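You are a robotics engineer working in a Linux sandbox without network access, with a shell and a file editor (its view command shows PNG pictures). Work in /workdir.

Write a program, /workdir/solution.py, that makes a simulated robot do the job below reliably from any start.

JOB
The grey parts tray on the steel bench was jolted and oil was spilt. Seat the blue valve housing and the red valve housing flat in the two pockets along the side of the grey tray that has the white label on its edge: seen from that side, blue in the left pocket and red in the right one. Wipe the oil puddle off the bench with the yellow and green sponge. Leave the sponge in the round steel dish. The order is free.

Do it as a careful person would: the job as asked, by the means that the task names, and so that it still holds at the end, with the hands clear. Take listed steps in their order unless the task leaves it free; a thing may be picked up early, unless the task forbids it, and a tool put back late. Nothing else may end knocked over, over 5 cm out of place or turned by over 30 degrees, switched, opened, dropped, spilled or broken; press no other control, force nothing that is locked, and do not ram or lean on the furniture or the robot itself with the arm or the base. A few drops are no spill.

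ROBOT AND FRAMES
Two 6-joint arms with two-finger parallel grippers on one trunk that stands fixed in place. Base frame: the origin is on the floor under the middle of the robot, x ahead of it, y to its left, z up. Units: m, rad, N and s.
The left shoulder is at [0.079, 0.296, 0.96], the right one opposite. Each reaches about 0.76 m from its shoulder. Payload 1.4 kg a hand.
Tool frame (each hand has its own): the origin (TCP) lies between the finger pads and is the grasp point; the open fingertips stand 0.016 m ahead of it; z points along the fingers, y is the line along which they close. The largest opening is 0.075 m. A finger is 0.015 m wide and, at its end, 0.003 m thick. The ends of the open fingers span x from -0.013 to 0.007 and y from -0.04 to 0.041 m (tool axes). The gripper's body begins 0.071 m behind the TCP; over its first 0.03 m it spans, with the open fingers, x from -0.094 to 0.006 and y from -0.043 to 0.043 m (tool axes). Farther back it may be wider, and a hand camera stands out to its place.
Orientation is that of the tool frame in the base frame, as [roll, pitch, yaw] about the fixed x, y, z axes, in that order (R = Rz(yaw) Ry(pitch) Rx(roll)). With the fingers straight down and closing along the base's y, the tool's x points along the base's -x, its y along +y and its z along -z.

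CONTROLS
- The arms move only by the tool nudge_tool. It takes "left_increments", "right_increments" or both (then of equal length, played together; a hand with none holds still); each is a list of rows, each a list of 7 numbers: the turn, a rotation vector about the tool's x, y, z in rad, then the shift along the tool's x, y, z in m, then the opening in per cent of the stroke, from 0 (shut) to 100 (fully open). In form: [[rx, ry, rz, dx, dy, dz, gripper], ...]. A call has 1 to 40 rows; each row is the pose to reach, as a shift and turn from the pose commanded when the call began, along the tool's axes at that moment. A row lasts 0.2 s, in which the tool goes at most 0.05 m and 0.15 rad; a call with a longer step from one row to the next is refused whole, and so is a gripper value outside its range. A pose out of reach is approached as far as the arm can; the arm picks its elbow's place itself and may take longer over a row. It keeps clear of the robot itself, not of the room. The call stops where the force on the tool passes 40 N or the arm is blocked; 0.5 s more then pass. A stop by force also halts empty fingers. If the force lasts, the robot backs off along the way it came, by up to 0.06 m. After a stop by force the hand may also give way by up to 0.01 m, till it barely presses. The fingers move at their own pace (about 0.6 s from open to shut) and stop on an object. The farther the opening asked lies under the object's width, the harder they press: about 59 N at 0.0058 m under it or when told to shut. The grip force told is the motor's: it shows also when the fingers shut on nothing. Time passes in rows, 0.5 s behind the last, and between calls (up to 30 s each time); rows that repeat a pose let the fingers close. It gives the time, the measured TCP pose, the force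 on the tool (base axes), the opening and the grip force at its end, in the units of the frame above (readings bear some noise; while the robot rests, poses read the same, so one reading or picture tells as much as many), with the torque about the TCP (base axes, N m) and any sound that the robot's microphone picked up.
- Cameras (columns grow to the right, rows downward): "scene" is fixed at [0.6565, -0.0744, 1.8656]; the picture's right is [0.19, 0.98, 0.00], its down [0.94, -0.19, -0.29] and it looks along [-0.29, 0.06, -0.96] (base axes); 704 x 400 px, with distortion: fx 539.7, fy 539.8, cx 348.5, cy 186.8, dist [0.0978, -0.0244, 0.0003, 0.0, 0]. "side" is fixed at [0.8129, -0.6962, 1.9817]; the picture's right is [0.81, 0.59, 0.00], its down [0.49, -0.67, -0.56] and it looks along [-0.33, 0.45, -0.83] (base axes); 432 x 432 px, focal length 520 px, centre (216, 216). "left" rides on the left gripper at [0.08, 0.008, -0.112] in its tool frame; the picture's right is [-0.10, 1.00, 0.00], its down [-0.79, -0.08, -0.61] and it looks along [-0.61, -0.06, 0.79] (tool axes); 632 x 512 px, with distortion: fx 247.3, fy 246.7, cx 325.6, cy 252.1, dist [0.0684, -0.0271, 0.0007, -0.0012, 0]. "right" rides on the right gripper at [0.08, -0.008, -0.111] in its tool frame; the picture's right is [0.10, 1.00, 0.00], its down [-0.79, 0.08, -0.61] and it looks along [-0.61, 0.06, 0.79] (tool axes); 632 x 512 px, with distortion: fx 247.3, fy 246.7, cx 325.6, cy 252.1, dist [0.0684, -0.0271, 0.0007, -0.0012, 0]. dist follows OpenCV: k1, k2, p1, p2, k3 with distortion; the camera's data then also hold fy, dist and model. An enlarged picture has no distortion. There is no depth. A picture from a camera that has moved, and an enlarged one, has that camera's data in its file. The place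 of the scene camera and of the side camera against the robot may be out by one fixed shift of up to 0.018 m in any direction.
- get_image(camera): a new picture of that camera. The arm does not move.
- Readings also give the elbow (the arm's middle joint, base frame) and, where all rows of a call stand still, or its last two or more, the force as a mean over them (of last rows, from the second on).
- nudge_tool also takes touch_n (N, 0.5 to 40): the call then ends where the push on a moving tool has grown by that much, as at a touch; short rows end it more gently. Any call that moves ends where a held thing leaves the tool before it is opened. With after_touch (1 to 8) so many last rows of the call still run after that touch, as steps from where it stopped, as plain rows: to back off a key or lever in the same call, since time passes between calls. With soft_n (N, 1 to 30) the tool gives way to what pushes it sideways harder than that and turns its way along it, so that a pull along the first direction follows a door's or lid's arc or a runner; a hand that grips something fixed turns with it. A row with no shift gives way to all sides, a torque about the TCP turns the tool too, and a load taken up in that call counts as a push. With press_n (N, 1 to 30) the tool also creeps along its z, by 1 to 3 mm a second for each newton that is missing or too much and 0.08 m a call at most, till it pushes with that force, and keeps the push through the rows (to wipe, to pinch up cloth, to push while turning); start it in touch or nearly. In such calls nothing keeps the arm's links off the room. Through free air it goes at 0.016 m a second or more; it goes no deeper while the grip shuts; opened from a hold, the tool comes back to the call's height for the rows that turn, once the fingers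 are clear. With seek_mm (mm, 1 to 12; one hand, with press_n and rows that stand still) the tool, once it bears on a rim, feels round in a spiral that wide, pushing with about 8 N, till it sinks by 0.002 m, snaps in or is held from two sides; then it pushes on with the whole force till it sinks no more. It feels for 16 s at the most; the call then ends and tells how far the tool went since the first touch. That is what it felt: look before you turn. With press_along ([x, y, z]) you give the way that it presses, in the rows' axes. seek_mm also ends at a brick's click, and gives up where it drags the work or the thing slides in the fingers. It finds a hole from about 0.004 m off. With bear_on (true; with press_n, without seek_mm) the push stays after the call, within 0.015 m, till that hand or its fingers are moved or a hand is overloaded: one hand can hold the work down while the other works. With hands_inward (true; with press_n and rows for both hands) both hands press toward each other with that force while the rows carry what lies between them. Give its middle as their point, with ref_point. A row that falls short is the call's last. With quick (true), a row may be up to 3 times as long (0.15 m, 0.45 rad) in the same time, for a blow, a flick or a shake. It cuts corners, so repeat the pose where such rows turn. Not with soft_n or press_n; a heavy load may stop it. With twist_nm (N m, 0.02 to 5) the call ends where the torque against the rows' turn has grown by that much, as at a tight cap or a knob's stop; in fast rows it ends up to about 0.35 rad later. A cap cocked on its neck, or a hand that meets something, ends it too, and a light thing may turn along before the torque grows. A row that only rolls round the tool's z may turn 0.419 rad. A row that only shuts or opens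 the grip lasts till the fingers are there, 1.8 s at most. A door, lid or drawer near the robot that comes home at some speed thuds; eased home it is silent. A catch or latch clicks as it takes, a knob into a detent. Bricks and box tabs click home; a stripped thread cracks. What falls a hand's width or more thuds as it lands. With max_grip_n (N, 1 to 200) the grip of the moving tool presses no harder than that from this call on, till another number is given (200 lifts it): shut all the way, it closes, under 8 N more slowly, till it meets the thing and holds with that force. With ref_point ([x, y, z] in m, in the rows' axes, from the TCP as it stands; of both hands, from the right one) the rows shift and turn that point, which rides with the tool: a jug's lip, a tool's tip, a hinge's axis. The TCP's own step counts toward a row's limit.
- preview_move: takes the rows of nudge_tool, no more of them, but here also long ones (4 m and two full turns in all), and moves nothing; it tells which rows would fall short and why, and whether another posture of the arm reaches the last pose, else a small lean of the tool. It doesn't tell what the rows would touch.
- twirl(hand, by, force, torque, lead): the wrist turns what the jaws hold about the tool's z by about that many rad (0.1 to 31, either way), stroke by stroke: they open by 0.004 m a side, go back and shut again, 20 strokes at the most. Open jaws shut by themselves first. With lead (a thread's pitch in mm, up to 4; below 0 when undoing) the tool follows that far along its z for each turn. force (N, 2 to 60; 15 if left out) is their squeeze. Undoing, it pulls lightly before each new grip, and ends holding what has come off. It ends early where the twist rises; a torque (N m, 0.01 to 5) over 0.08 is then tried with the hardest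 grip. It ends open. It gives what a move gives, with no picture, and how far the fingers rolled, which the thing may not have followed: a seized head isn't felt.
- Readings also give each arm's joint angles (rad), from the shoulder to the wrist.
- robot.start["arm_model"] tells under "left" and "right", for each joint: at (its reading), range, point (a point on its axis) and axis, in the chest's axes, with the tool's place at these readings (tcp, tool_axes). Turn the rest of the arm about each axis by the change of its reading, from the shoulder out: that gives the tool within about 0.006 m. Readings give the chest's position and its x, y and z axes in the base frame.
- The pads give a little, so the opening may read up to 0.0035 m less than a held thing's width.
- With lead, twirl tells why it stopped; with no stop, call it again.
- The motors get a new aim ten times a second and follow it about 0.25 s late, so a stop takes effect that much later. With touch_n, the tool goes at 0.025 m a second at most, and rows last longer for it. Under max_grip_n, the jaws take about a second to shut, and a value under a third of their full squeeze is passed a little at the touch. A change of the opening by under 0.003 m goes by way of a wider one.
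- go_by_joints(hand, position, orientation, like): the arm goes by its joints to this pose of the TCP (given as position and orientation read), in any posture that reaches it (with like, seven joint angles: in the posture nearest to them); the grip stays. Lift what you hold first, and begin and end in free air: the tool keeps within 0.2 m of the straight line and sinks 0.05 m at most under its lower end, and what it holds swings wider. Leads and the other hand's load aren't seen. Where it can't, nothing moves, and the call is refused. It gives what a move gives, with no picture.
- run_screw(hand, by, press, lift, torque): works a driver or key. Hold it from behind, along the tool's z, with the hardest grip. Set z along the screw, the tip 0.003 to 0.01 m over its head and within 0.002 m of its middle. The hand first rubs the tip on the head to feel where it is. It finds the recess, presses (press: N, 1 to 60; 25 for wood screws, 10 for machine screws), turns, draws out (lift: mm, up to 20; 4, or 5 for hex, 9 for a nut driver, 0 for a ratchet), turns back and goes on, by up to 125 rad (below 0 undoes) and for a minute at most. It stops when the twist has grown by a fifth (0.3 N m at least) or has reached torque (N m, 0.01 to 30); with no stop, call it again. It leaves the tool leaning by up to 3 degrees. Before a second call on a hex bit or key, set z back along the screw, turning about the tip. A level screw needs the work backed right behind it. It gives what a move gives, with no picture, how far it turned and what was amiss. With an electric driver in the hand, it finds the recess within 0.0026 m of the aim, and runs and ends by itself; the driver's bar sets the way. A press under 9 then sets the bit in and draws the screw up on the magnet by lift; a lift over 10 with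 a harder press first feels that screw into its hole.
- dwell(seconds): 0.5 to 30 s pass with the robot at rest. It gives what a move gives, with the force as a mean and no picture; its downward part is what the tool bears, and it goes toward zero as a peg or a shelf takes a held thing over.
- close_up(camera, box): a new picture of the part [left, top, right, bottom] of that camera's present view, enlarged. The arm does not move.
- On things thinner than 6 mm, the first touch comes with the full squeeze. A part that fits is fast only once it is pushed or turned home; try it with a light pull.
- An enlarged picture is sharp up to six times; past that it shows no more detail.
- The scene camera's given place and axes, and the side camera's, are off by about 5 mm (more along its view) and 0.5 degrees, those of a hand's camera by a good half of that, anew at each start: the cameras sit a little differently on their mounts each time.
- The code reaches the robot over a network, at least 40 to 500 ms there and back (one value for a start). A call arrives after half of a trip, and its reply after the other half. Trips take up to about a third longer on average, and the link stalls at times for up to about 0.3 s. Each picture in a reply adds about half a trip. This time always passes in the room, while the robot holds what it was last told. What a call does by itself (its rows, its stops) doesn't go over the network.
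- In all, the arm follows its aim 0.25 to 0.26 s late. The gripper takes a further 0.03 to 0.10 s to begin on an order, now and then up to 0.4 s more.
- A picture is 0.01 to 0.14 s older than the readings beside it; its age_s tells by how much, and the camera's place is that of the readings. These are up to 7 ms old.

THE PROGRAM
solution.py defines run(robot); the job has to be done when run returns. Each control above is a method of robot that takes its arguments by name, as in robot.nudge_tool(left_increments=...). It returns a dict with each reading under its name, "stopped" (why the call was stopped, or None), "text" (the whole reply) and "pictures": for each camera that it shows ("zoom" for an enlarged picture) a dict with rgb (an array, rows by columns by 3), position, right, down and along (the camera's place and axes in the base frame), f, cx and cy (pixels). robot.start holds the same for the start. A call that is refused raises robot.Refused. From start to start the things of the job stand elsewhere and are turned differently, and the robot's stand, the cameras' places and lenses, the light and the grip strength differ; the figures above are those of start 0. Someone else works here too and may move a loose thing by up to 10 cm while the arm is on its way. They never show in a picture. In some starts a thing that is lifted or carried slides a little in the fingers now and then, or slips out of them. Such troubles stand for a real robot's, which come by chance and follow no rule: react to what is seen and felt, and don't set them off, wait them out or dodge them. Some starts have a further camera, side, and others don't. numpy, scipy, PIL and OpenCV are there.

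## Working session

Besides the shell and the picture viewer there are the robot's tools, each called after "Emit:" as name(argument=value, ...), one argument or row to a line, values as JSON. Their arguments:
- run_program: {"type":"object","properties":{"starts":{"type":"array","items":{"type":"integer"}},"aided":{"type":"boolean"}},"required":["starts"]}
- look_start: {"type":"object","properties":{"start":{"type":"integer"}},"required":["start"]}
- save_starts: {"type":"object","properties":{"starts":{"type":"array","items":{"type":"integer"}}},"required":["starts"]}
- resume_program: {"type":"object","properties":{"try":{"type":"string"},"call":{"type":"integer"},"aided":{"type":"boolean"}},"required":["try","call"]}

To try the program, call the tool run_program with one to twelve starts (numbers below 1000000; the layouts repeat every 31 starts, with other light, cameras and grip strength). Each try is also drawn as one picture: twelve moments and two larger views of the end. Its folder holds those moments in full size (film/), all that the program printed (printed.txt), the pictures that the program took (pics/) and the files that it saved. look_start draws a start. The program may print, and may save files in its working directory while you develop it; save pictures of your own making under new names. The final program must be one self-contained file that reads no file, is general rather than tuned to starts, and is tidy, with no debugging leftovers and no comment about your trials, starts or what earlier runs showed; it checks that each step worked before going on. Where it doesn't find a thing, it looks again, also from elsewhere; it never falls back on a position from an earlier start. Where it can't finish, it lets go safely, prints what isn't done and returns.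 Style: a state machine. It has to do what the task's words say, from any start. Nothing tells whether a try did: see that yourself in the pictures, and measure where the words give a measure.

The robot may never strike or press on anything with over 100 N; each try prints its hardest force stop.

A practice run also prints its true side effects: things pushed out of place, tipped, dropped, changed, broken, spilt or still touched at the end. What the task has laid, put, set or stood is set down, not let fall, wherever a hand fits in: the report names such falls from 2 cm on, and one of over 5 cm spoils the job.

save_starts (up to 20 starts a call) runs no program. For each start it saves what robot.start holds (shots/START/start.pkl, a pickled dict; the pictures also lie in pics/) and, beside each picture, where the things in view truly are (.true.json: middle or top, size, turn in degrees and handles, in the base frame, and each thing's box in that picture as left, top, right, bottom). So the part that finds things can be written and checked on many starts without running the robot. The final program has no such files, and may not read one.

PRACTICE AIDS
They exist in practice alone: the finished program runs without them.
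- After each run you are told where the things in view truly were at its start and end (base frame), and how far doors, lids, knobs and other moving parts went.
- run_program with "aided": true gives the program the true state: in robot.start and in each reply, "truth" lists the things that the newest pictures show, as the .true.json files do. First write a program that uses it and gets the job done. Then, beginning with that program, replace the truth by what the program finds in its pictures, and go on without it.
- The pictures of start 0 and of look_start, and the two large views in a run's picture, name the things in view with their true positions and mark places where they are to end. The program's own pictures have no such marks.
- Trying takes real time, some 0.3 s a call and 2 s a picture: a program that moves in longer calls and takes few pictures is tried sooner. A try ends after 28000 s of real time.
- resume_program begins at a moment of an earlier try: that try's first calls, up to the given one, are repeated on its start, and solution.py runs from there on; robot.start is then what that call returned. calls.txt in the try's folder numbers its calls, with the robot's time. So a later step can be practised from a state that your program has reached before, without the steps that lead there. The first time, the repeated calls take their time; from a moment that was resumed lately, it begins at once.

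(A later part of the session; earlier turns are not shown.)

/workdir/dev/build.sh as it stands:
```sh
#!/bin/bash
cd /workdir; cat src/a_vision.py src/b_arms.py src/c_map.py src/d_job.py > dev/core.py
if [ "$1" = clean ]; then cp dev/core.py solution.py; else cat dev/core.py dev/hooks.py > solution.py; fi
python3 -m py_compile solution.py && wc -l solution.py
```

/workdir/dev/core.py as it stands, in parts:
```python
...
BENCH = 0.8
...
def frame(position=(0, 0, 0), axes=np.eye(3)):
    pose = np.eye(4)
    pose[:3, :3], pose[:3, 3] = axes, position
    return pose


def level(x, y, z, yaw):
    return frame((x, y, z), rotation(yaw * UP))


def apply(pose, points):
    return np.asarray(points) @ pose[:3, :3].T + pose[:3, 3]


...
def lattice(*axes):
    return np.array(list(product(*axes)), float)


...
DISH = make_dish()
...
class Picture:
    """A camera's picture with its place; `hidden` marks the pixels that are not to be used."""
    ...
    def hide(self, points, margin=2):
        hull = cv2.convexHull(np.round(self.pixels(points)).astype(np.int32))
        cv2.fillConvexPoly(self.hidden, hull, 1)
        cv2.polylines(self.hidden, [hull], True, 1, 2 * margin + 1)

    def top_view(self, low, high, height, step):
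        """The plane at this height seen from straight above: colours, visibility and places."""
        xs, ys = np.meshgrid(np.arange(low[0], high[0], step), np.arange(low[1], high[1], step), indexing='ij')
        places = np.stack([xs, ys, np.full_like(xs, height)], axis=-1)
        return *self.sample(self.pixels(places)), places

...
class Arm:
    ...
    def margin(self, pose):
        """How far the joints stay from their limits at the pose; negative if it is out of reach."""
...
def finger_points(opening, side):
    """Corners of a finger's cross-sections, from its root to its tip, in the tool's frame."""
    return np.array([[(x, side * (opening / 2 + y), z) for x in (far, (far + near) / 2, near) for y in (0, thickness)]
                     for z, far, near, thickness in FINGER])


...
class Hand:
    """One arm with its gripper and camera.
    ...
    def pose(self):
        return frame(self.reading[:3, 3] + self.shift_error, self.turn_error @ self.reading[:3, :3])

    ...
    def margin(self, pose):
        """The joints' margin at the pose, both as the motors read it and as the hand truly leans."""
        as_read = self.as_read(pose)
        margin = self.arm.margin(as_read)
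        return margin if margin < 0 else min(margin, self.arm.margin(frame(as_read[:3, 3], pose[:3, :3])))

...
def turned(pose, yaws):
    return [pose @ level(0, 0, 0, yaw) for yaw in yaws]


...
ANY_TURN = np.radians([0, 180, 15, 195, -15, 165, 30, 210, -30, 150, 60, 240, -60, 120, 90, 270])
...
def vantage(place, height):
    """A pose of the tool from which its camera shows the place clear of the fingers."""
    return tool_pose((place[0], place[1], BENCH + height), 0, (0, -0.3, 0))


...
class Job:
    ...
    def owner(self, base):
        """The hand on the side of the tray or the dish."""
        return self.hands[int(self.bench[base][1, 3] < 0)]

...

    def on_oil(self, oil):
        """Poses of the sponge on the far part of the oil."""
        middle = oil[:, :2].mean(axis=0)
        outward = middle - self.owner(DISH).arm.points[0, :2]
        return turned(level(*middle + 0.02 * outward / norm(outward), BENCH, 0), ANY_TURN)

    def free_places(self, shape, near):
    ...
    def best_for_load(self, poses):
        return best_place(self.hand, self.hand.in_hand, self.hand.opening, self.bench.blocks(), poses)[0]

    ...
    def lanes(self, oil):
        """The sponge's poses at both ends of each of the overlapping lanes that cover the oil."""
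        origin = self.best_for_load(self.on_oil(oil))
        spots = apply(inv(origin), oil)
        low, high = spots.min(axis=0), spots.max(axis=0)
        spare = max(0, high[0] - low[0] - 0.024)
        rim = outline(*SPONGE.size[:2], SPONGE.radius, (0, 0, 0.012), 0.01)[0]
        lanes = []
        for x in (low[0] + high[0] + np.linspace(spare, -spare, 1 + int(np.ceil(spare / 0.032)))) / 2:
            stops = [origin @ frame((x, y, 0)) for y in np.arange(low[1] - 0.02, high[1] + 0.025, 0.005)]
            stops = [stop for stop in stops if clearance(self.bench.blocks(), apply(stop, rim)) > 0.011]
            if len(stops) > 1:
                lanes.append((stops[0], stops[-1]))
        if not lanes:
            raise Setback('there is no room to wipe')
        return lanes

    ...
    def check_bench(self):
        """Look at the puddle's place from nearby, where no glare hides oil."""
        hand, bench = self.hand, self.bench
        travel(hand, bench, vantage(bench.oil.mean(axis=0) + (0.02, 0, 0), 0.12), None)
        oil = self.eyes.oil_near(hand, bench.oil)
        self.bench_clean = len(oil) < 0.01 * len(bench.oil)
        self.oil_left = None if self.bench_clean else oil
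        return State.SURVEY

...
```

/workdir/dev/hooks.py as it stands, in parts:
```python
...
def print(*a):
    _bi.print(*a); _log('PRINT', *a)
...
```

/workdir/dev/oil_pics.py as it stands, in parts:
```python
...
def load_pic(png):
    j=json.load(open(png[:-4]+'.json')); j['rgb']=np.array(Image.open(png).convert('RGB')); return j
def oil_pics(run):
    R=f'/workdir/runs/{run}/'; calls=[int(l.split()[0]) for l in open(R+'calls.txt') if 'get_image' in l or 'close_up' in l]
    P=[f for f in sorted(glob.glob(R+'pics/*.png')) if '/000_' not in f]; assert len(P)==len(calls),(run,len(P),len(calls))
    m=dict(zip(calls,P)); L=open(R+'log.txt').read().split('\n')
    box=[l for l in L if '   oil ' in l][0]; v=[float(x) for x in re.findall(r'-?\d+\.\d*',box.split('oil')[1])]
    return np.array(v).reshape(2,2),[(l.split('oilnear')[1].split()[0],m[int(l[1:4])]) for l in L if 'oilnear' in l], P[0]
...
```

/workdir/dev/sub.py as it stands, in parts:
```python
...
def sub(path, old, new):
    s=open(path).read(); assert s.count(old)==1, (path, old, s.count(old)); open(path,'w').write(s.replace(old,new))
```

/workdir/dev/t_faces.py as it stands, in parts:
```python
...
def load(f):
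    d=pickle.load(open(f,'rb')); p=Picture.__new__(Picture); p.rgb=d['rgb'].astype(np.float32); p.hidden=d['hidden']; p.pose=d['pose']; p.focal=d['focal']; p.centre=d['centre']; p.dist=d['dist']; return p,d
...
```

```bash
cd /workdir; for r in 101 102 100; do echo == $r; grep -m1 "   oil " runs/018_start$r/log.txt; sed -n '/STATE WIPE/,/STATE STOW/p' runs/018_start$r/log.txt | grep -E "press_n|oilnear" | cut -c1-190; done; sed -n '/STATE WIPE/,/STATE STOW/p' runs/018_start101/log.txt | cut -c1-170 | head -40; grep "plan.*sponge" runs/018_start101/log.txt | tail -1
cd dev; cat > speck.py <<'E'
from oil_pics import *
ims=[]
for run in sys.argv[1:]:
    box,pics,_=oil_pics(run); c=box.mean(0); S=[f for k,f in pics if k=='scene']; col=[]
    for f,g in ((S[0],1),(S[-1],1),(S[-1],4)):
        p=Picture(load_pic(f)); v,seen,_=p.top_view(c-(0.08,0.08),c+(0.02,0.08),BENCH,0.0004); m=np.median(v[seen],axis=0)
        im=np.clip(150+(v-m)*g,0,255).astype(np.uint8); im[~seen]=0; col.append(im[:248,:398])
    ims.append(np.vstack(col))
cv2.imwrite('/workdir/view/speck.png',np.hstack(ims)[...,::-1])
E
python3 speck.py 018_start100 018_start101 018_start102
```

```text
== 101
[  9    6.3]    oil 1281 [ 0.417 -0.129] [ 0.491 -0.035]
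[ 85  131.1]  move right 28 (481.3,-132.8,827.0) yaw-179.9 tilt7.5 miss [ 7.1 16.1 -4.7] 3.9 F [3.1, 4.1, 4.0] open 0.033 9.2 {'press_n': 2, 'press_along': [0.08068751490116631, -0.002908452
[ 92  143.7]  move right 28 (457.0,-133.4,826.7) yaw179.9 tilt7.3 miss [ 7.3 15.9 -6.2] 4.0 F [1.4, 4.2, 4.8] open 0.0333 9.3 {'press_n': 2, 'press_along': [0.07581484379815394, -0.001041534
[ 98  155.2]  move right 28 (433.0,-135.7,826.3) yaw180.0 tilt7.2 miss [ 8.3 14.4 -6. ] 3.9 F [4.6, 4.4, 4.1] open 0.0333 9.3 {'press_n': 2, 'press_along': [0.07577787473657834, -4.703545681
[105  162.8]    oilnear scene 1281 0
== 102
[  9    6.0]    oil 1249 [ 0.415 -0.139] [ 0.489 -0.043]
[101  151.7]  move right 28 (485.3,-132.7,822.2) yaw179.5 tilt21.6 miss [20.2 25.5 -7.9] 7.3 F [4.4, 5.4, 4.0] open 0.0328 9.7 {'press_n': 2, 'press_along': [0.2739135275226777, -0.000847408
[110  167.2]  move right 30 (460.5,-135.0,822.1) yaw179.5 tilt21.6 miss [21.1 24.4 -8.4] 7.0 F [3.8, 4.2, 5.1] open 0.0328 10.1 {'press_n': 2, 'press_along': [0.2777541469929514, 0.001126386
[119  182.7]  move right 30 (436.3,-134.0,821.7) yaw179.2 tilt21.9 miss [22.5 25.8 -8.9] 7.9 F [2.1, 3.8, 6.0] open 0.0328 10.0 {'press_n': 2, 'press_along': [0.2720348493853273, 0.002970577
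[126  191.3]    oilnear scene 1249 0
== 100
[  9    6.5]    oil 1640 [ 0.359 -0.179] [ 0.443 -0.079]
[ 83  122.4]  move right 26 (435.5,-170.3,824.3) yaw180.0 tilt3.4 miss [ 7.1 13.5 -5.4] 3.5 F [1.5, 4.1, 4.5] open 0.0332 9.8 {'press_n': 2, 'press_along': [-0.004639725758853828, -0.0001544
[ 91  136.9]  move right 28 (405.8,-172.4,824.7) yaw-179.9 tilt3.5 miss [ 8.  13.  -4.8] 3.8 F [5.3, 5.6, 4.6] open 0.0332 10.4 {'press_n': 2, 'press_along': [-0.011642885904830081, -0.00213
[ 99  151.6]  move right 28 (376.8,-174.8,823.6) yaw-179.9 tilt3.9 miss [ 9.2 14.8 -5.2] 4.3 F [5.8, 5.4, 5.9] open 0.0332 9.9 {'press_n': 2, 'press_along': [-0.011646356947830571, -0.000107
[105  158.3]    oilnear scene 1640 0
[ 81  116.4] STATE WIPE sponge
[ 82  120.9]  move right 18 (462.0,-78.8,844.0) yaw-128.4 tilt4.5 miss [-1.1 -0.4  0.4] 0.3 F [7.8, 4.9, -0.5] open 0.033 7.9  
[ 83  123.4]  move right 9 (474.7,-149.7,843.4) yaw-180.0 tilt4.2 miss [ 0.5 -0.7  0.4] 0.1 F [8.5, 3.1, 0.1] open 0.033 8.4  
[ 84  124.8]  move right 4 (474.2,-148.9,831.7) yaw-179.7 tilt4.6 miss [-0.   0.1  3.7] 0.6 F [2.1, 0.6, 2.6] open 0.033 8.1  
[ 85  131.1]  move right 28 (481.3,-132.8,827.0) yaw-179.9 tilt7.5 miss [ 7.1 16.1 -4.7] 3.9 F [3.1, 4.1, 4.0] open 0.033 9.2 {'press_n': 2, 'press_along': [0.08068751490
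[ 86  132.3]  move right 3 (474.1,-141.4,835.7) yaw179.9 tilt5.1 miss [ -7.2  -8.6 -16.3] 2.7 F [-0.8, 0.7, -2.0] open 0.033 8.1  
[ 87  133.4]  move right 2 (480.6,-138.2,847.6) yaw-179.8 tilt6.2 miss [-0.7 -5.4 -4.4] 1.5 F [6.5, 3.1, -1.5] open 0.033 7.7  
[ 88  134.2]  move right 1 (480.5,-135.8,846.9) yaw-179.7 tilt6.8 miss [-0.8 -3.  -5.1] 0.9 F [5.8, 1.5, -0.4] open 0.033 8.4  
[ 89  135.1]  move right 1 (481.2,-135.6,850.7) yaw180.0 tilt7.1 miss [-0.1 -2.8 -1.3] 0.4 F [9.6, 3.5, -0.6] open 0.033 8.4  
[ 90  136.2]  move right 2 (447.5,-150.0,841.6) yaw-180.0 tilt4.0 miss [-1.7 -1.  -1.4] 0.3 F [2.6, 1.2, 0.2] open 0.033 8.1  
[ 91  137.4]  move right 3 (449.7,-149.3,832.9) yaw179.9 tilt4.3 miss [ 0.5 -0.3  4.9] 0.2 F [-1.5, -0.9, 3.0] open 0.033 8.2  
[ 92  143.7]  move right 28 (457.0,-133.4,826.7) yaw179.9 tilt7.3 miss [ 7.3 15.9 -6.2] 4.0 F [1.4, 4.2, 4.8] open 0.0333 9.3 {'press_n': 2, 'press_along': [0.07581484379
[ 93  144.9]  move right 3 (449.0,-140.7,835.3) yaw179.9 tilt4.6 miss [ -8.   -7.3 -16.4] 2.9 F [1.1, 1.9, -1.7] open 0.033 8.1  
[ 94  145.9]  move right 2 (454.7,-137.8,845.3) yaw179.8 tilt6.0 miss [-2.3 -4.4 -6.4] 1.6 F [-4.4, -1.4, -2.9] open 0.033 8.1  
[ 95  146.7]  move right 1 (455.6,-136.4,847.4) yaw-179.8 tilt6.4 miss [-1.4 -3.  -4.3] 1.2 F [-4.5, -1.8, -2.3] open 0.033 8.4  
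[ 96  147.7]  move right 2 (423.5,-151.0,842.6) yaw-180.0 tilt4.1 miss [-0.7 -2.  -0.4] 0.3 F [8.1, 2.3, 0.1] open 0.033 8.6  
[ 97  148.9]  move right 3 (424.7,-150.1,832.3) yaw-180.0 tilt4.3 miss [ 0.5 -1.1  4.3] 0.2 F [-1.9, -1.4, 3.8] open 0.033 8.6  
[ 98  155.2]  move right 28 (433.0,-135.7,826.3) yaw180.0 tilt7.2 miss [ 8.3 14.4 -6. ] 3.9 F [4.6, 4.4, 4.1] open 0.0333 9.3 {'press_n': 2, 'press_along': [0.07577787473
[ 99  156.4]  move right 3 (425.8,-144.4,835.4) yaw179.9 tilt4.7 miss [ -7.2  -8.7 -15.9] 2.8 F [-0.7, 0.8, -3.1] open 0.033 8.2  
[100  157.5]  move right 2 (430.2,-140.5,845.7) yaw-179.8 tilt6.0 miss [-2.8 -4.8 -5.6] 1.8 F [-2.9, -1.4, -1.8] open 0.033 7.8  
[101  158.3]  move right 1 (432.3,-139.4,847.6) yaw180.0 tilt6.6 miss [-0.7 -3.7 -3.7] 0.9 F [-0.5, 0.6, -1.1] open 0.033 8.1  
[102  159.1]  move right 1 (431.7,-137.6,849.3) yaw-179.8 tilt6.7 miss [-1.3 -1.9 -2. ] 0.6 F [1.8, 0.0, -1.8] open 0.033 8.6  
[103  160.4]  move right 3 (431.1,-138.8,883.2) yaw-179.8 tilt6.6 miss [-0.6 -1.2 -1.1] 0.2 F [0.6, 0.1, -3.1] open 0.033 8.2  
[104  162.8]  move right 9 (469.0,-308.3,887.9) yaw179.9 tilt4.1 miss [-1.7 -1.5  0.9] 0.2 F [-7.8, 0.9, -1.2] open 0.033 8.4  
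[105  162.8]    oilnear scene 1281 0
[105  162.8] STATE STOW sponge
[ 72  103.8]    plan right sponge (437.8,64.6,800.0) yaw154.8 tilt0.0 tool (439.9,63.0,827.8) yaw-25.0 tilt5.7 open 0.075 base 12.2 13.7   1.1s
```

View /workdir/view/speck.png

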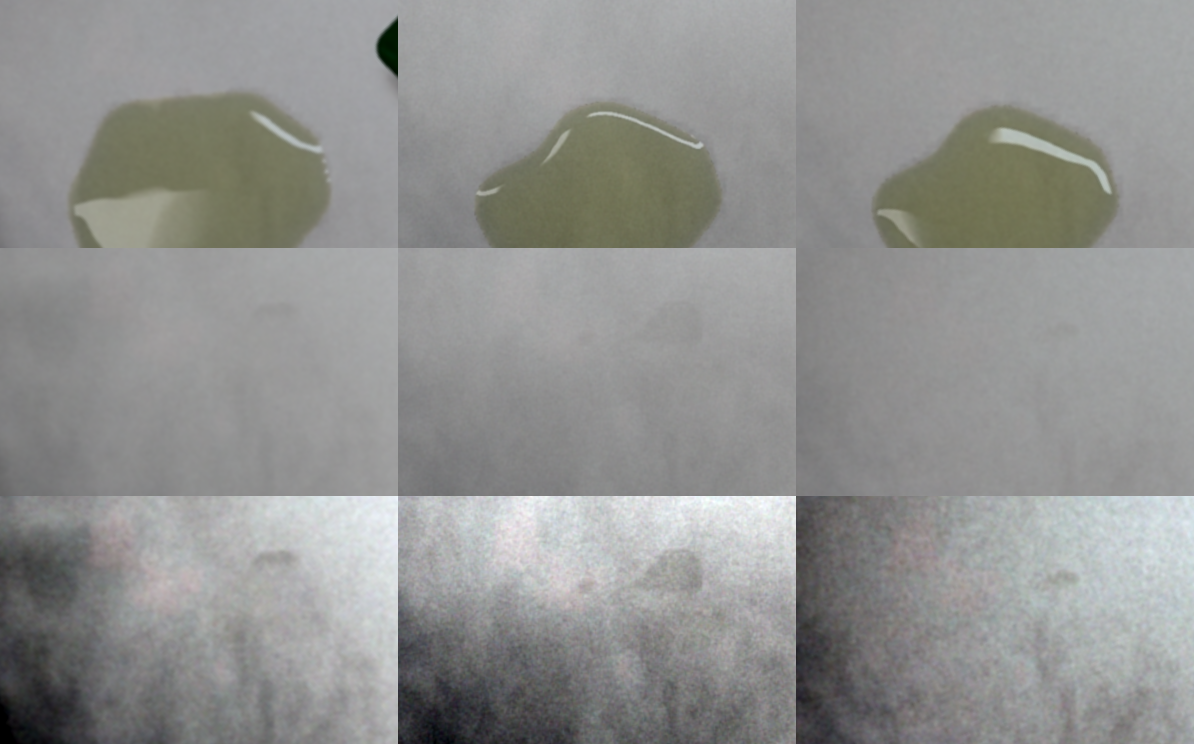

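```bash
cd /workdir; grep -h "PRINT" runs/0{12,13,14,15,16,17,18,19,21}_*/log.txt 2>/dev/null | sed 's/.*PRINT //' | grep -v "^calls" | sort | uniq -c | sort -rn | cut -c1-170
cd dev; cat > t_vant.py <<'E'
import sys,pickle; sys.path[:0]=['/workdir/dev']
from core import *
st=pickle.load(open('/workdir/shots/0/start.pkl','rb'))
class R: start=st
h=Hand(R,'right')
for dx,ht in ((0.02,0.12),(0,0.12),(0,0.13),(-0.01,0.12),(0,0.14)):
    c=np.array([0.45,-0.08,BENCH]); pose=vantage(c+(dx,0,0),ht)
    p=copy(h.camera.lens); p.pose=pose@h.mount; p.hidden=0*p.hidden
    for side in (-1,1):
        f=finger_points(0.075,side)
        for part in (f[:5],f[4:]): p.hide(apply(pose,part.reshape(-1,3)))
    p.hide(apply(pose, lattice((-0.094, 0.008), (-0.055, 0.055), (-0.071, -0.13))))
    v,seen,pl=p.top_view(c-(0.12,0.1),c+(0.2,0.1),BENCH,0.002)
    ok=seen[:,15:-15].all(axis=1); xs=pl[ok,0,0]-c[0]
    print(dx,ht,xs.min().round(3),xs.max().round(3),h.arm.margin(pose).round(2))
E
python3 t_vant.py
```

```text
     44 The job is done.
      7 APPROACH: the right camera does not show the sponge
      6 SEAT: the blue housing is not in the fingers
      5 APPROACH: the blue housing is not where it was seen before
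      3 sabotage 1
      3 SEAT: the red housing is not in the fingers
      3 PICK: the red housing is not in the fingers
      2 sabotage 5
      2 sabotage 2
      2 READ_LABEL: the left camera does not show the grey tray
      2 PICK: the left camera does not show the red housing
      1 sabotage 4
      1 sabotage 3
      1 lean 28 (657.6,-68.7,800.0) yaw73.6 tilt0.0
      1 lean 20 (623.0,-73.2,800.0) yaw102.6 tilt0.0
      1 STOW: the right camera does not show the steel dish
      1 ROLL_OVER: the red housing is not in the fingers
      1 PUT_DOWN: the red housing is not in the fingers
      1 PICK: the left hand was stopped: stopped in row 4 (left hand): the arm was blocked (hand on something outside); the commanded pose is now the measured one
      1 Not done: the red housing is not seated
      1 Not done: the oil is not wiped up; the sponge is not in the dish
      1 APPROACH: the red housing is not where it was seen before
      1 APPROACH: the left camera does not show the red housing
      1 APPROACH: the left camera does not show the blue housing
      1 (743.3,167.1,800.0) yaw178.3 tilt0.0
      1 (686.1,43.6,800.0) yaw-1.6 tilt0.0Traceback (most recent call last):
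  File "/workdir/dev/t_vant.py", line 13, in <module>
    v,seen,pl=p.top_view(c-(0.12,0.1),c+(0.2,0.1),BENCH,0.002)
                         ~^~~~~~~~~~~
ValueError: operands could not be broadcast together with shapes (3,) (2,) 
```

```bash
cd /workdir/dev; sed -i 's/top_view(c-(0.12,0.1),c+(0.2,0.1)/top_view(c[:2]-(0.12,0.1),c[:2]+(0.2,0.1)/' t_vant.py; python3 t_vant.py; cd ..; grep -l "does not show the sponge" runs/0{12,13,14,15,16,17,18,19,21}_*/log.txt; grep -l "the oil is not wiped up; the sponge" runs/0*/log.txt; grep -l "does not show the grey tray" runs/01*/log.txt runs/02*/log.txt
```

```text
0.02 0.12 -0.044 0.198 0.37
0 0.12 -0.064 0.198 0.48
0 0.13 -0.062 0.198 0.44
-0.01 0.12 -0.074 0.198 0.5
0 0.14 -0.062 0.198 0.4
runs/013_start30/log.txt
runs/011_start0/log.txt
runs/011_start12/log.txt
runs/011_start30/log.txt
runs/013_start30/log.txt
runs/010_start3/log.txt
runs/013_start18/log.txt
```

```bash
cd /workdir; cp -r src src_v5; cd dev; cat sub.py; python3 - <<'E'
from sub import *
sub(D,"vantage(bench.oil.mean(axis=0) + (0.02, 0, 0), 0.12)","vantage(bench.oil.mean(axis=0) - (0.01, 0, 0), 0.12)")
sub(D,'''    def on_oil(self, oil):
        """Poses of the sponge on the far part of the oil."""
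        middle = oil[:, :2].mean(axis=0)
        outward = middle - self.owner(DISH).arm.points[0, :2]
        return turned(level(*middle + 0.02 * outward / norm(outward), BENCH, 0), ANY_TURN)
''','''    def outward(self, oil):
        """The level direction from the wiping arm's shoulder to the oil."""
        offset = (oil.mean(axis=0) - self.owner(DISH).arm.points[0]) * (1, 1, 0)
        return offset / norm(offset)

    def on_oil(self, oil):
        """Poses of the sponge on the far part of the oil."""
        return turned(frame(oil.mean(axis=0) + 0.02 * self.outward(oil)), ANY_TURN)
''')
sub(D,'''        """The sponge's poses at both ends of each of the overlapping lanes that cover the oil."""
        origin = self.best_for_load(self.on_oil(oil))
        spots = apply(inv(origin), oil)
''','''        """The sponge's poses at both ends of each of the overlapping lanes that cover the oil.

        The lanes also cover a strip on the near side, since the hand gives outward as it presses.
        """
        origin = self.best_for_load(self.on_oil(oil))
        spots = apply(inv(origin), np.r_[oil, oil - 0.025 * self.outward(oil)])
''')
E
./build.sh
```

```text
A,B,C,D=('/workdir/src/'+n for n in ('a_vision.py','b_arms.py','c_map.py','d_job.py'))
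def sub(path, old, new):
    s=open(path).read(); assert s.count(old)==1, (path, old, s.count(old)); open(path,'w').write(s.replace(old,new))
1804 solution.py
```

Emit:
run_program(
  starts=[124,125,126,127,128,129,130,131],
)

```text
start 124: the program ran to its end; ended at 197 s after 124 calls; force stops 0; side effects: none; picture: runs/023_start124/film.png
truly, at the start (base frame, m): valve housing middle [0.395, 0.166, 0.811], turned 96.0 degrees; grey tray first pocket top [0.474, 0.377, 0.808], turned -90.0 degrees; valve housing middle [0.529, 0.125, 0.811], turned -106.0 degrees; grey tray second pocket top [0.474, 0.283, 0.808], turned -90.0 degrees; sponge middle [0.557, 0.019, 0.816]; screw dish top [0.523, -0.407, 0.814], turned -76.0 degrees; part tray middle [0.51, 0.33, 0.808], turned -90.0 degrees; valve housing middle [0.546, 0.377, 0.819], turned -90.0 degrees; valve housing middle [0.546, 0.283, 0.819], turned -90.0 degrees
truly, at the end (base frame, m): valve housing middle [0.473, 0.377, 0.819], turned -90.0 degrees; grey tray first pocket top [0.474, 0.377, 0.808], turned -90.0 degrees; valve housing middle [0.473, 0.284, 0.819], turned -90.0 degrees; grey tray second pocket top [0.474, 0.283, 0.808], turned -90.0 degrees; sponge middle [0.525, -0.408, 0.83]; screw dish top [0.523, -0.407, 0.814], turned -76.0 degrees; steel parts dish middle [0.523, -0.407, 0.821], turned -76.0 degrees; part tray middle [0.51, 0.33, 0.808], turned -90.0 degrees; valve housing middle [0.546, 0.377, 0.819], turned -90.0 degrees; valve housing middle [0.546, 0.283, 0.819], turned -90.0 degrees
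truly, parts that move: cell lamp switch turns from 0 (shut) to 90 (open) degrees: 90 at the start, 90 to 90 on the way, 90 at the end; start button slides from 0 (shut) to 4 (open) mm: -0 at the start, -0 to -0 on the way, -0 at the end; reset button slides from 0 (shut) to 4 (open) mm: -0 at the start, -0 to -0 on the way, -0 at the end; test button slides from 0 (shut) to 4 (open) mm: -0 at the start, -0 to -0 on the way, -0 at the end; tools drawer slides from 0 (shut) to 400 (open) mm: 0 at the start, 0 to 0 on the way, 0 at the end; spares drawer slides from 0 (shut) to 400 (open) mm: 0 at the start, 0 to 0 on the way, 0 at the end
The job is done.
calls 124 clock 196.5 cpu 32

start 125: the program ran to its end; ended at 210 s after 122 calls; force stops 0; side effects: none; picture: runs/023_start125/film.png
truly, at the start (base frame, m): valve housing middle [0.425, 0.165, 0.811], turned -159.0 degrees; grey tray first pocket top [0.424, 0.377, 0.808], turned -90.0 degrees; valve housing middle [0.529, 0.121, 0.811], turned 19.0 degrees; grey tray second pocket top [0.424, 0.283, 0.808], turned -90.0 degrees; sponge middle [0.545, -0.026, 0.816]; screw dish top [0.459, -0.344, 0.814], turned 24.0 degrees; valve housing middle [0.496, 0.377, 0.819], turned -90.0 degrees; part tray middle [0.46, 0.33, 0.808], turned -90.0 degrees; valve housing middle [0.496, 0.283, 0.819], turned -90.0 degrees; steel parts dish middle [0.459, -0.344, 0.821], turned 24.0 degrees; code reader middle [0.674, -0.149, 0.883], turned -160.0 degrees; cell lamp switch middle [0.645, 0.532, 0.867], turned to 90.0 degrees (shut 0.0, open 90.0); start button middle [0.645, 0.582, 0.862], slid to -0.0 (shut 0.0, open 0.004)
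truly, at the end (base frame, m): valve housing middle [0.424, 0.377, 0.819], turned -90.0 degrees; grey tray first pocket top [0.424, 0.377, 0.808], turned -90.0 degrees; valve housing middle [0.424, 0.283, 0.819], turned -90.0 degrees; grey tray second pocket top [0.424, 0.283, 0.808], turned -90.0 degrees; sponge middle [0.459, -0.342, 0.83]; screw dish top [0.459, -0.344, 0.814], turned 24.0 degrees; steel parts dish middle [0.459, -0.344, 0.821], turned 24.0 degrees; part tray middle [0.46, 0.33, 0.808], turned -90.0 degrees; valve housing middle [0.496, 0.377, 0.819], turned -90.0 degrees; valve housing middle [0.496, 0.283, 0.819], turned -90.0 degrees
truly, parts that move: cell lamp switch turns from 0 (shut) to 90 (open) degrees: 90 at the start, 90 to 90 on the way, 90 at the end; start button slides from 0 (shut) to 4 (open) mm: -0 at the start, -0 to -0 on the way, -0 at the end; reset button slides from 0 (shut) to 4 (open) mm: -0 at the start, -0 to -0 on the way, -0 at the end; gauge plunger slides from 0 (shut) to 29 (open) mm: -0 at the start, -0 to -0 on the way, -0 at the end; test button slides from 0 (shut) to 4 (open) mm: -0 at the start, -0 to -0 on the way, -0 at the end; tools drawer slides from 0 (shut) to 400 (open) mm: 0 at the start, 0 to 0 on the way, 0 at the end; spares drawer slides from 0 (shut) to 400 (open) mm: 0 at the start, 0 to 0 on the way, 0 at the end
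The job is done.
calls 122 clock 209.2 cpu 29

start 126: the program ran to its end; ended at 183 s after 132 calls; force stops 0; side effects: none; picture: runs/023_start126/film.png
truly, at the start (base frame, m): valve housing middle [0.408, 0.069, 0.811], turned 131.0 degrees; grey tray first pocket top [0.424, 0.277, 0.808], turned -90.0 degrees; valve housing middle [0.48, 0.053, 0.811], turned 114.0 degrees; grey tray second pocket top [0.424, 0.183, 0.808], turned -90.0 degrees; sponge middle [0.523, -0.104, 0.816]; screw dish top [0.392, -0.461, 0.814], turned -65.0 degrees; valve housing middle [0.496, 0.183, 0.819], turned -90.0 degrees; part tray middle [0.46, 0.23, 0.808], turned -90.0 degrees; valve housing middle [0.496, 0.277, 0.819], turned -90.0 degrees; steel parts dish middle [0.392, -0.461, 0.821], turned -65.0 degrees; code reader middle [0.674, -0.249, 0.883], turned -160.0 degrees; part tray middle [0.662, 0.05, 0.808], turned -92.0 degrees; dust plug middle [0.698, 0.109, 0.835], turned -92.0 degrees; dust plug middle [0.695, 0.015, 0.835], turned -92.0 degrees; valve housing middle [0.7, 0.096, 0.819], turned -92.0 degrees; valve housing middle [0.696, 0.002, 0.819], turned -92.0 degrees
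truly, at the end (base frame, m): valve housing middle [0.423, 0.277, 0.819], turned -90.0 degrees; grey tray first pocket top [0.425, 0.277, 0.808], turned -90.0 degrees; valve housing middle [0.423, 0.182, 0.819], turned -90.0 degrees; grey tray second pocket top [0.425, 0.183, 0.808], turned -90.0 degrees; sponge middle [0.395, -0.463, 0.83]; screw dish top [0.392, -0.461, 0.814], turned -65.0 degrees; steel parts dish middle [0.392, -0.461, 0.821], turned -65.0 degrees; valve housing middle [0.497, 0.277, 0.819], turned -90.0 degrees; part tray middle [0.461, 0.23, 0.808], turned -90.0 degrees; valve housing middle [0.497, 0.183, 0.819], turned -90.0 degrees; tools drawer middle [0.483, -0.449, 0.647], slid to 0.0 (shut 0.0, open 0.4); cell lamp switch middle [0.645, 0.432, 0.867], turned to 90.0 degrees (shut 0.0, open 90.0); start button middle [0.645, 0.482, 0.862], slid to -0.0 (shut 0.0, open 0.004); reset button middle [0.645, 0.528, 0.862], slid to -0.0 (shut 0.0, open 0.004); shuttle switch middle [0.645, 0.582, 0.867], turned to 0.0 degrees (shut 0.0, open 90.0)
truly, parts that move: start button slides from 0 (shut) to 4 (open) mm: -0 at the start, -0 to -0 on the way, -0 at the end; reset button slides from 0 (shut) to 4 (open) mm: -0 at the start, -0 to -0 on the way, -0 at the end; cell lamp switch turns from 0 (shut) to 90 (open) degrees: 90 at the start, 90 to 90 on the way, 90 at the end; tools drawer slides from 0 (shut) to 400 (open) mm: 0 at the start, 0 to 0 on the way, 0 at the end; shuttle switch turns from 0 (shut) to 90 (open) degrees: 0 at the start, 0 to 0 on the way, 0 at the end; spares drawer slides from 0 (shut) to 400 (open) mm: 0 at the start, 0 to 0 on the way, 0 at the end
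The job is done.
calls 132 clock 183.3 cpu 21

start 127: the program ran to its end; ended at 196 s after 117 calls; force stops 0; side effects: none; picture: runs/023_start127/film.png
truly, at the start (base frame, m): valve housing middle [0.405, 0.153, 0.811], turned -2.0 degrees; grey tray first pocket top [0.424, 0.377, 0.808], turned -90.0 degrees; valve housing middle [0.504, 0.136, 0.811], turned -69.0 degrees; grey tray second pocket top [0.424, 0.283, 0.808], turned -90.0 degrees; sponge middle [0.363, 0.069, 0.816]; screw dish top [0.405, -0.389, 0.814], turned 100.0 degrees; part tray middle [0.46, 0.33, 0.808], turned -90.0 degrees; valve housing middle [0.496, 0.283, 0.819], turned -90.0 degrees; valve housing middle [0.496, 0.377, 0.819], turned -90.0 degrees; steel parts dish middle [0.405, -0.389, 0.821], turned 100.0 degrees; part tray middle [0.662, 0.15, 0.808], turned -92.0 degrees; dust plug middle [0.698, 0.209, 0.835], turned -92.0 degrees; code reader middle [0.674, -0.149, 0.883], turned -160.0 degrees; valve housing middle [0.7, 0.196, 0.819], turned -92.0 degrees; dust plug middle [0.695, 0.115, 0.835], turned -92.0 degrees; valve housing middle [0.696, 0.102, 0.819], turned -92.0 degrees
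truly, at the end (base frame, m): valve housing middle [0.423, 0.377, 0.819], turned -90.0 degrees; grey tray first pocket top [0.424, 0.377, 0.808], turned -90.0 degrees; valve housing middle [0.424, 0.283, 0.819], turned -90.0 degrees; grey tray second pocket top [0.424, 0.283, 0.808], turned -90.0 degrees; sponge middle [0.406, -0.39, 0.83]; screw dish top [0.405, -0.389, 0.814], turned 100.0 degrees; steel parts dish middle [0.405, -0.389, 0.821], turned 100.0 degrees; part tray middle [0.46, 0.33, 0.808], turned -90.0 degrees; valve housing middle [0.496, 0.377, 0.819], turned -90.0 degrees; valve housing middle [0.496, 0.283, 0.819], turned -90.0 degrees; tools drawer middle [0.483, -0.349, 0.647], slid to 0.0 (shut 0.0, open 0.4)
truly, parts that move: cell lamp switch turns from 0 (shut) to 90 (open) degrees: 90 at the start, 90 to 90 on the way, 90 at the end; start button slides from 0 (shut) to 4 (open) mm: -0 at the start, -0 to -0 on the way, -0 at the end; reset button slides from 0 (shut) to 4 (open) mm: -0 at the start, -0 to -0 on the way, -0 at the end; tools drawer slides from 0 (shut) to 400 (open) mm: 0 at the start, 0 to 0 on the way, 0 at the end; spares drawer slides from 0 (shut) to 400 (open) mm: 0 at the start, 0 to 0 on the way, 0 at the end
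The job is done.
calls 117 clock 195.6 cpu 21

start 128: the program ran to its end; ended at 181 s after 122 calls; force stops 0; side effects: none; picture: runs/023_start128/film.png
truly, at the start (base frame, m): valve housing middle [0.418, 0.092, 0.811], turned -47.0 degrees; grey tray first pocket top [0.424, 0.327, 0.808], turned -90.0 degrees; valve housing middle [0.525, 0.107, 0.811], turned -32.0 degrees; grey tray second pocket top [0.424, 0.233, 0.808], turned -90.0 degrees; sponge middle [0.526, -0.065, 0.816]; screw dish top [0.399, -0.374, 0.814], turned 126.0 degrees; valve housing middle [0.496, 0.233, 0.819], turned -90.0 degrees; part tray middle [0.46, 0.28, 0.808], turned -90.0 degrees; steel parts dish middle [0.399, -0.374, 0.821], turned 126.0 degrees; valve housing middle [0.496, 0.327, 0.819], turned -90.0 degrees; code reader middle [0.674, -0.199, 0.883], turned -160.0 degrees; part tray middle [0.662, 0.1, 0.808], turned -92.0 degrees; dust plug middle [0.695, 0.065, 0.835], turned -92.0 degrees; dust plug middle [0.698, 0.159, 0.835], turned -92.0 degrees; valve housing middle [0.7, 0.146, 0.819], turned -92.0 degrees; valve housing middle [0.696, 0.052, 0.819], turned -92.0 degrees
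truly, at the end (base frame, m): valve housing middle [0.423, 0.328, 0.819], turned -91.0 degrees; grey tray first pocket top [0.424, 0.327, 0.808], turned -90.0 degrees; valve housing middle [0.425, 0.233, 0.819], turned -90.0 degrees; grey tray second pocket top [0.424, 0.233, 0.808], turned -90.0 degrees; sponge middle [0.401, -0.375, 0.83]; screw dish top [0.399, -0.374, 0.814], turned 126.0 degrees; steel parts dish middle [0.399, -0.374, 0.821], turned 126.0 degrees; valve housing middle [0.496, 0.327, 0.819], turned -90.0 degrees; part tray middle [0.46, 0.28, 0.808], turned -90.0 degrees; valve housing middle [0.496, 0.233, 0.819], turned -90.0 degrees; tools drawer middle [0.483, -0.399, 0.647], slid to 0.0 (shut 0.0, open 0.4); cell lamp switch middle [0.645, 0.482, 0.867], turned to 90.0 degrees (shut 0.0, open 90.0)
truly, parts that move: tools drawer slides from 0 (shut) to 400 (open) mm: 0 at the start, 0 to 0 on the way, 0 at the end; cell lamp switch turns from 0 (shut) to 90 (open) degrees: 90 at the start, 90 to 90 on the way, 90 at the end; start button slides from 0 (shut) to 4 (open) mm: -0 at the start, -0 to -0 on the way, -0 at the end; reset button slides from 0 (shut) to 4 (open) mm: -0 at the start, -0 to -0 on the way, -0 at the end; shuttle switch turns from 0 (shut) to 90 (open) degrees: 0 at the start, 0 to 0 on the way, 0 at the end; spares drawer slides from 0 (shut) to 400 (open) mm: 0 at the start, 0 to 0 on the way, 0 at the end
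The job is done.
calls 122 clock 181.3 cpu 22

start 129: the program ran to its end; ended at 217 s after 121 calls; force stops 0; side effects: none; picture: runs/023_start129/film.png
truly, at the start (base frame, m): valve housing middle [0.447, 0.097, 0.811], turned 36.0 degrees; grey tray first pocket top [0.474, 0.327, 0.808], turned -90.0 degrees; valve housing middle [0.58, 0.088, 0.811], turned -167.0 degrees; grey tray second pocket top [0.474, 0.233, 0.808], turned -90.0 degrees; sponge middle [0.466, -0.027, 0.816]; screw dish top [0.516, -0.407, 0.814], turned 167.0 degrees; part tray middle [0.51, 0.28, 0.808], turned -90.0 degrees; valve housing middle [0.546, 0.233, 0.819], turned -90.0 degrees; valve housing middle [0.546, 0.327, 0.819], turned -90.0 degrees
truly, at the end (base frame, m): valve housing middle [0.477, 0.326, 0.819], turned -89.0 degrees; grey tray first pocket top [0.477, 0.327, 0.808], turned -89.0 degrees; valve housing middle [0.477, 0.235, 0.819], turned 91.0 degrees; grey tray second pocket top [0.48, 0.233, 0.808], turned -89.0 degrees; sponge middle [0.519, -0.409, 0.83]; screw dish top [0.516, -0.407, 0.814], turned 167.0 degrees; steel parts dish middle [0.516, -0.407, 0.821], turned 167.0 degrees; valve housing middle [0.548, 0.328, 0.819], turned -89.0 degrees; part tray middle [0.515, 0.281, 0.808], turned -89.0 degrees
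truly, parts that move: cell lamp switch turns from 0 (shut) to 90 (open) degrees: 90 at the start, 90 to 90 on the way, 90 at the end; start button slides from 0 (shut) to 4 (open) mm: -0 at the start, -0 to -0 on the way, -0 at the end; reset button slides from 0 (shut) to 4 (open) mm: -0 at the start, -0 to -0 on the way, -0 at the end; tools drawer slides from 0 (shut) to 400 (open) mm: 0 at the start, 0 to 0 on the way, 0 at the end; ultrasonic bath timer knob turns from 0 (shut) to 270 (open) degrees: 0 at the start, 0 to 0 on the way, 0 at the end
The job is done.
calls 121 clock 216.7 cpu 26

start 130: the program ran to its end; ended at 193 s after 123 calls; force stops 0; side effects: none; picture: runs/023_start130/film.png
truly, at the start (base frame, m): valve housing middle [0.33, 0.14, 0.811], turned -107.0 degrees; grey tray first pocket top [0.424, 0.377, 0.808], turned -90.0 degrees; valve housing middle [0.529, 0.149, 0.811], turned 149.0 degrees; grey tray second pocket top [0.424, 0.283, 0.808], turned -90.0 degrees; sponge middle [0.404, 0.1, 0.816]; screw dish top [0.43, -0.299, 0.814], turned 87.0 degrees; valve housing middle [0.496, 0.283, 0.819], turned -90.0 degrees; part tray middle [0.46, 0.33, 0.808], turned -90.0 degrees; valve housing middle [0.496, 0.377, 0.819], turned -90.0 degrees; steel parts dish middle [0.43, -0.299, 0.821], turned 87.0 degrees; part tray middle [0.662, 0.15, 0.808], turned -92.0 degrees; code reader middle [0.674, -0.149, 0.883], turned -160.0 degrees; dust plug middle [0.698, 0.209, 0.835], turned -92.0 degrees; dust plug middle [0.695, 0.115, 0.835], turned -92.0 degrees; valve housing middle [0.7, 0.196, 0.819], turned -92.0 degrees
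truly, at the end (base frame, m): valve housing middle [0.424, 0.377, 0.819], turned -90.0 degrees; grey tray first pocket top [0.424, 0.377, 0.808], turned -90.0 degrees; valve housing middle [0.425, 0.283, 0.819], turned -90.0 degrees; grey tray second pocket top [0.424, 0.283, 0.808], turned -90.0 degrees; sponge middle [0.432, -0.3, 0.83]; screw dish top [0.43, -0.299, 0.814], turned 87.0 degrees; steel parts dish middle [0.43, -0.299, 0.821], turned 87.0 degrees; part tray middle [0.46, 0.33, 0.808], turned -90.0 degrees; valve housing middle [0.496, 0.377, 0.819], turned -90.0 degrees; valve housing middle [0.496, 0.283, 0.819], turned -90.0 degrees; cell lamp switch middle [0.645, 0.532, 0.867], turned to 90.0 degrees (shut 0.0, open 90.0)
truly, parts that move: cell lamp switch turns from 0 (shut) to 90 (open) degrees: 90 at the start, 90 to 90 on the way, 90 at the end; start button slides from 0 (shut) to 4 (open) mm: -0 at the start, -0 to -0 on the way, -0 at the end; reset button slides from 0 (shut) to 4 (open) mm: -0 at the start, -0 to -0 on the way, -0 at the end; tools drawer slides from 0 (shut) to 400 (open) mm: 0 at the start, 0 to 0 on the way, 0 at the end; spares drawer slides from 0 (shut) to 400 (open) mm: 0 at the start, 0 to 0 on the way, 0 at the end
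The job is done.
calls 123 clock 193.0 cpu 21

start 131: the program ran to its end; ended at 175 s after 118 calls; force stops 0; side effects: none; picture: runs/023_start131/film.png
truly, at the start (base frame, m): valve housing middle [0.434, 0.1, 0.811], turned 66.0 degrees; grey tray first pocket top [0.424, 0.327, 0.808], turned -90.0 degrees; valve housing middle [0.535, 0.114, 0.811], turned 177.0 degrees; grey tray second pocket top [0.424, 0.233, 0.808], turned -90.0 degrees; sponge middle [0.353, -0.011, 0.816]; screw dish top [0.432, -0.313, 0.814], turned 71.0 degrees; valve housing middle [0.496, 0.233, 0.819], turned -90.0 degrees; part tray middle [0.46, 0.28, 0.808], turned -90.0 degrees; valve housing middle [0.496, 0.327, 0.819], turned -90.0 degrees; steel parts dish middle [0.432, -0.313, 0.821], turned 71.0 degrees; part tray middle [0.662, 0.1, 0.808], turned -92.0 degrees; dust plug middle [0.698, 0.159, 0.835], turned -92.0 degrees; dust plug middle [0.695, 0.065, 0.835], turned -92.0 degrees; valve housing middle [0.7, 0.146, 0.819], turned -92.0 degrees; code reader middle [0.674, -0.199, 0.883], turned -160.0 degrees; valve housing middle [0.696, 0.052, 0.819], turned -92.0 degrees
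truly, at the end (base frame, m): valve housing middle [0.424, 0.327, 0.819], turned -90.0 degrees; grey tray first pocket top [0.424, 0.327, 0.808], turned -90.0 degrees; valve housing middle [0.424, 0.231, 0.819], turned -90.0 degrees; grey tray second pocket top [0.424, 0.233, 0.808], turned -90.0 degrees; sponge middle [0.433, -0.312, 0.83]; screw dish top [0.432, -0.313, 0.814], turned 71.0 degrees; steel parts dish middle [0.432, -0.313, 0.821], turned 71.0 degrees; valve housing middle [0.496, 0.327, 0.819], turned -90.0 degrees; part tray middle [0.46, 0.28, 0.808], turned -90.0 degrees; valve housing middle [0.496, 0.233, 0.819], turned -90.0 degrees; cell lamp switch middle [0.645, 0.482, 0.867], turned to 90.0 degrees (shut 0.0, open 90.0); tools drawer middle [0.484, -0.399, 0.647], slid to 0.0 (shut 0.0, open 0.4); start button middle [0.645, 0.532, 0.862], slid to -0.0 (shut 0.0, open 0.004)
truly, parts that move: cell lamp switch turns from 0 (shut) to 90 (open) degrees: 90 at the start, 90 to 90 on the way, 90 at the end; start button slides from 0 (shut) to 4 (open) mm: -0 at the start, -0 to -0 on the way, -0 at the end; tools drawer slides from 0 (shut) to 400 (open) mm: 0 at the start, 0 to 0 on the way, 0 at the end; reset button slides from 0 (shut) to 4 (open) mm: -0 at the start, -0 to -0 on the way, -0 at the end; shuttle switch turns from 0 (shut) to 90 (open) degrees: 0 at the start, 0 to 0 on the way, 0 at the end; spares drawer slides from 0 (shut) to 400 (open) mm: 0 at the start, 0 to 0 on the way, 0 at the end
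The job is done.
calls 118 clock 174.4 cpu 20
```

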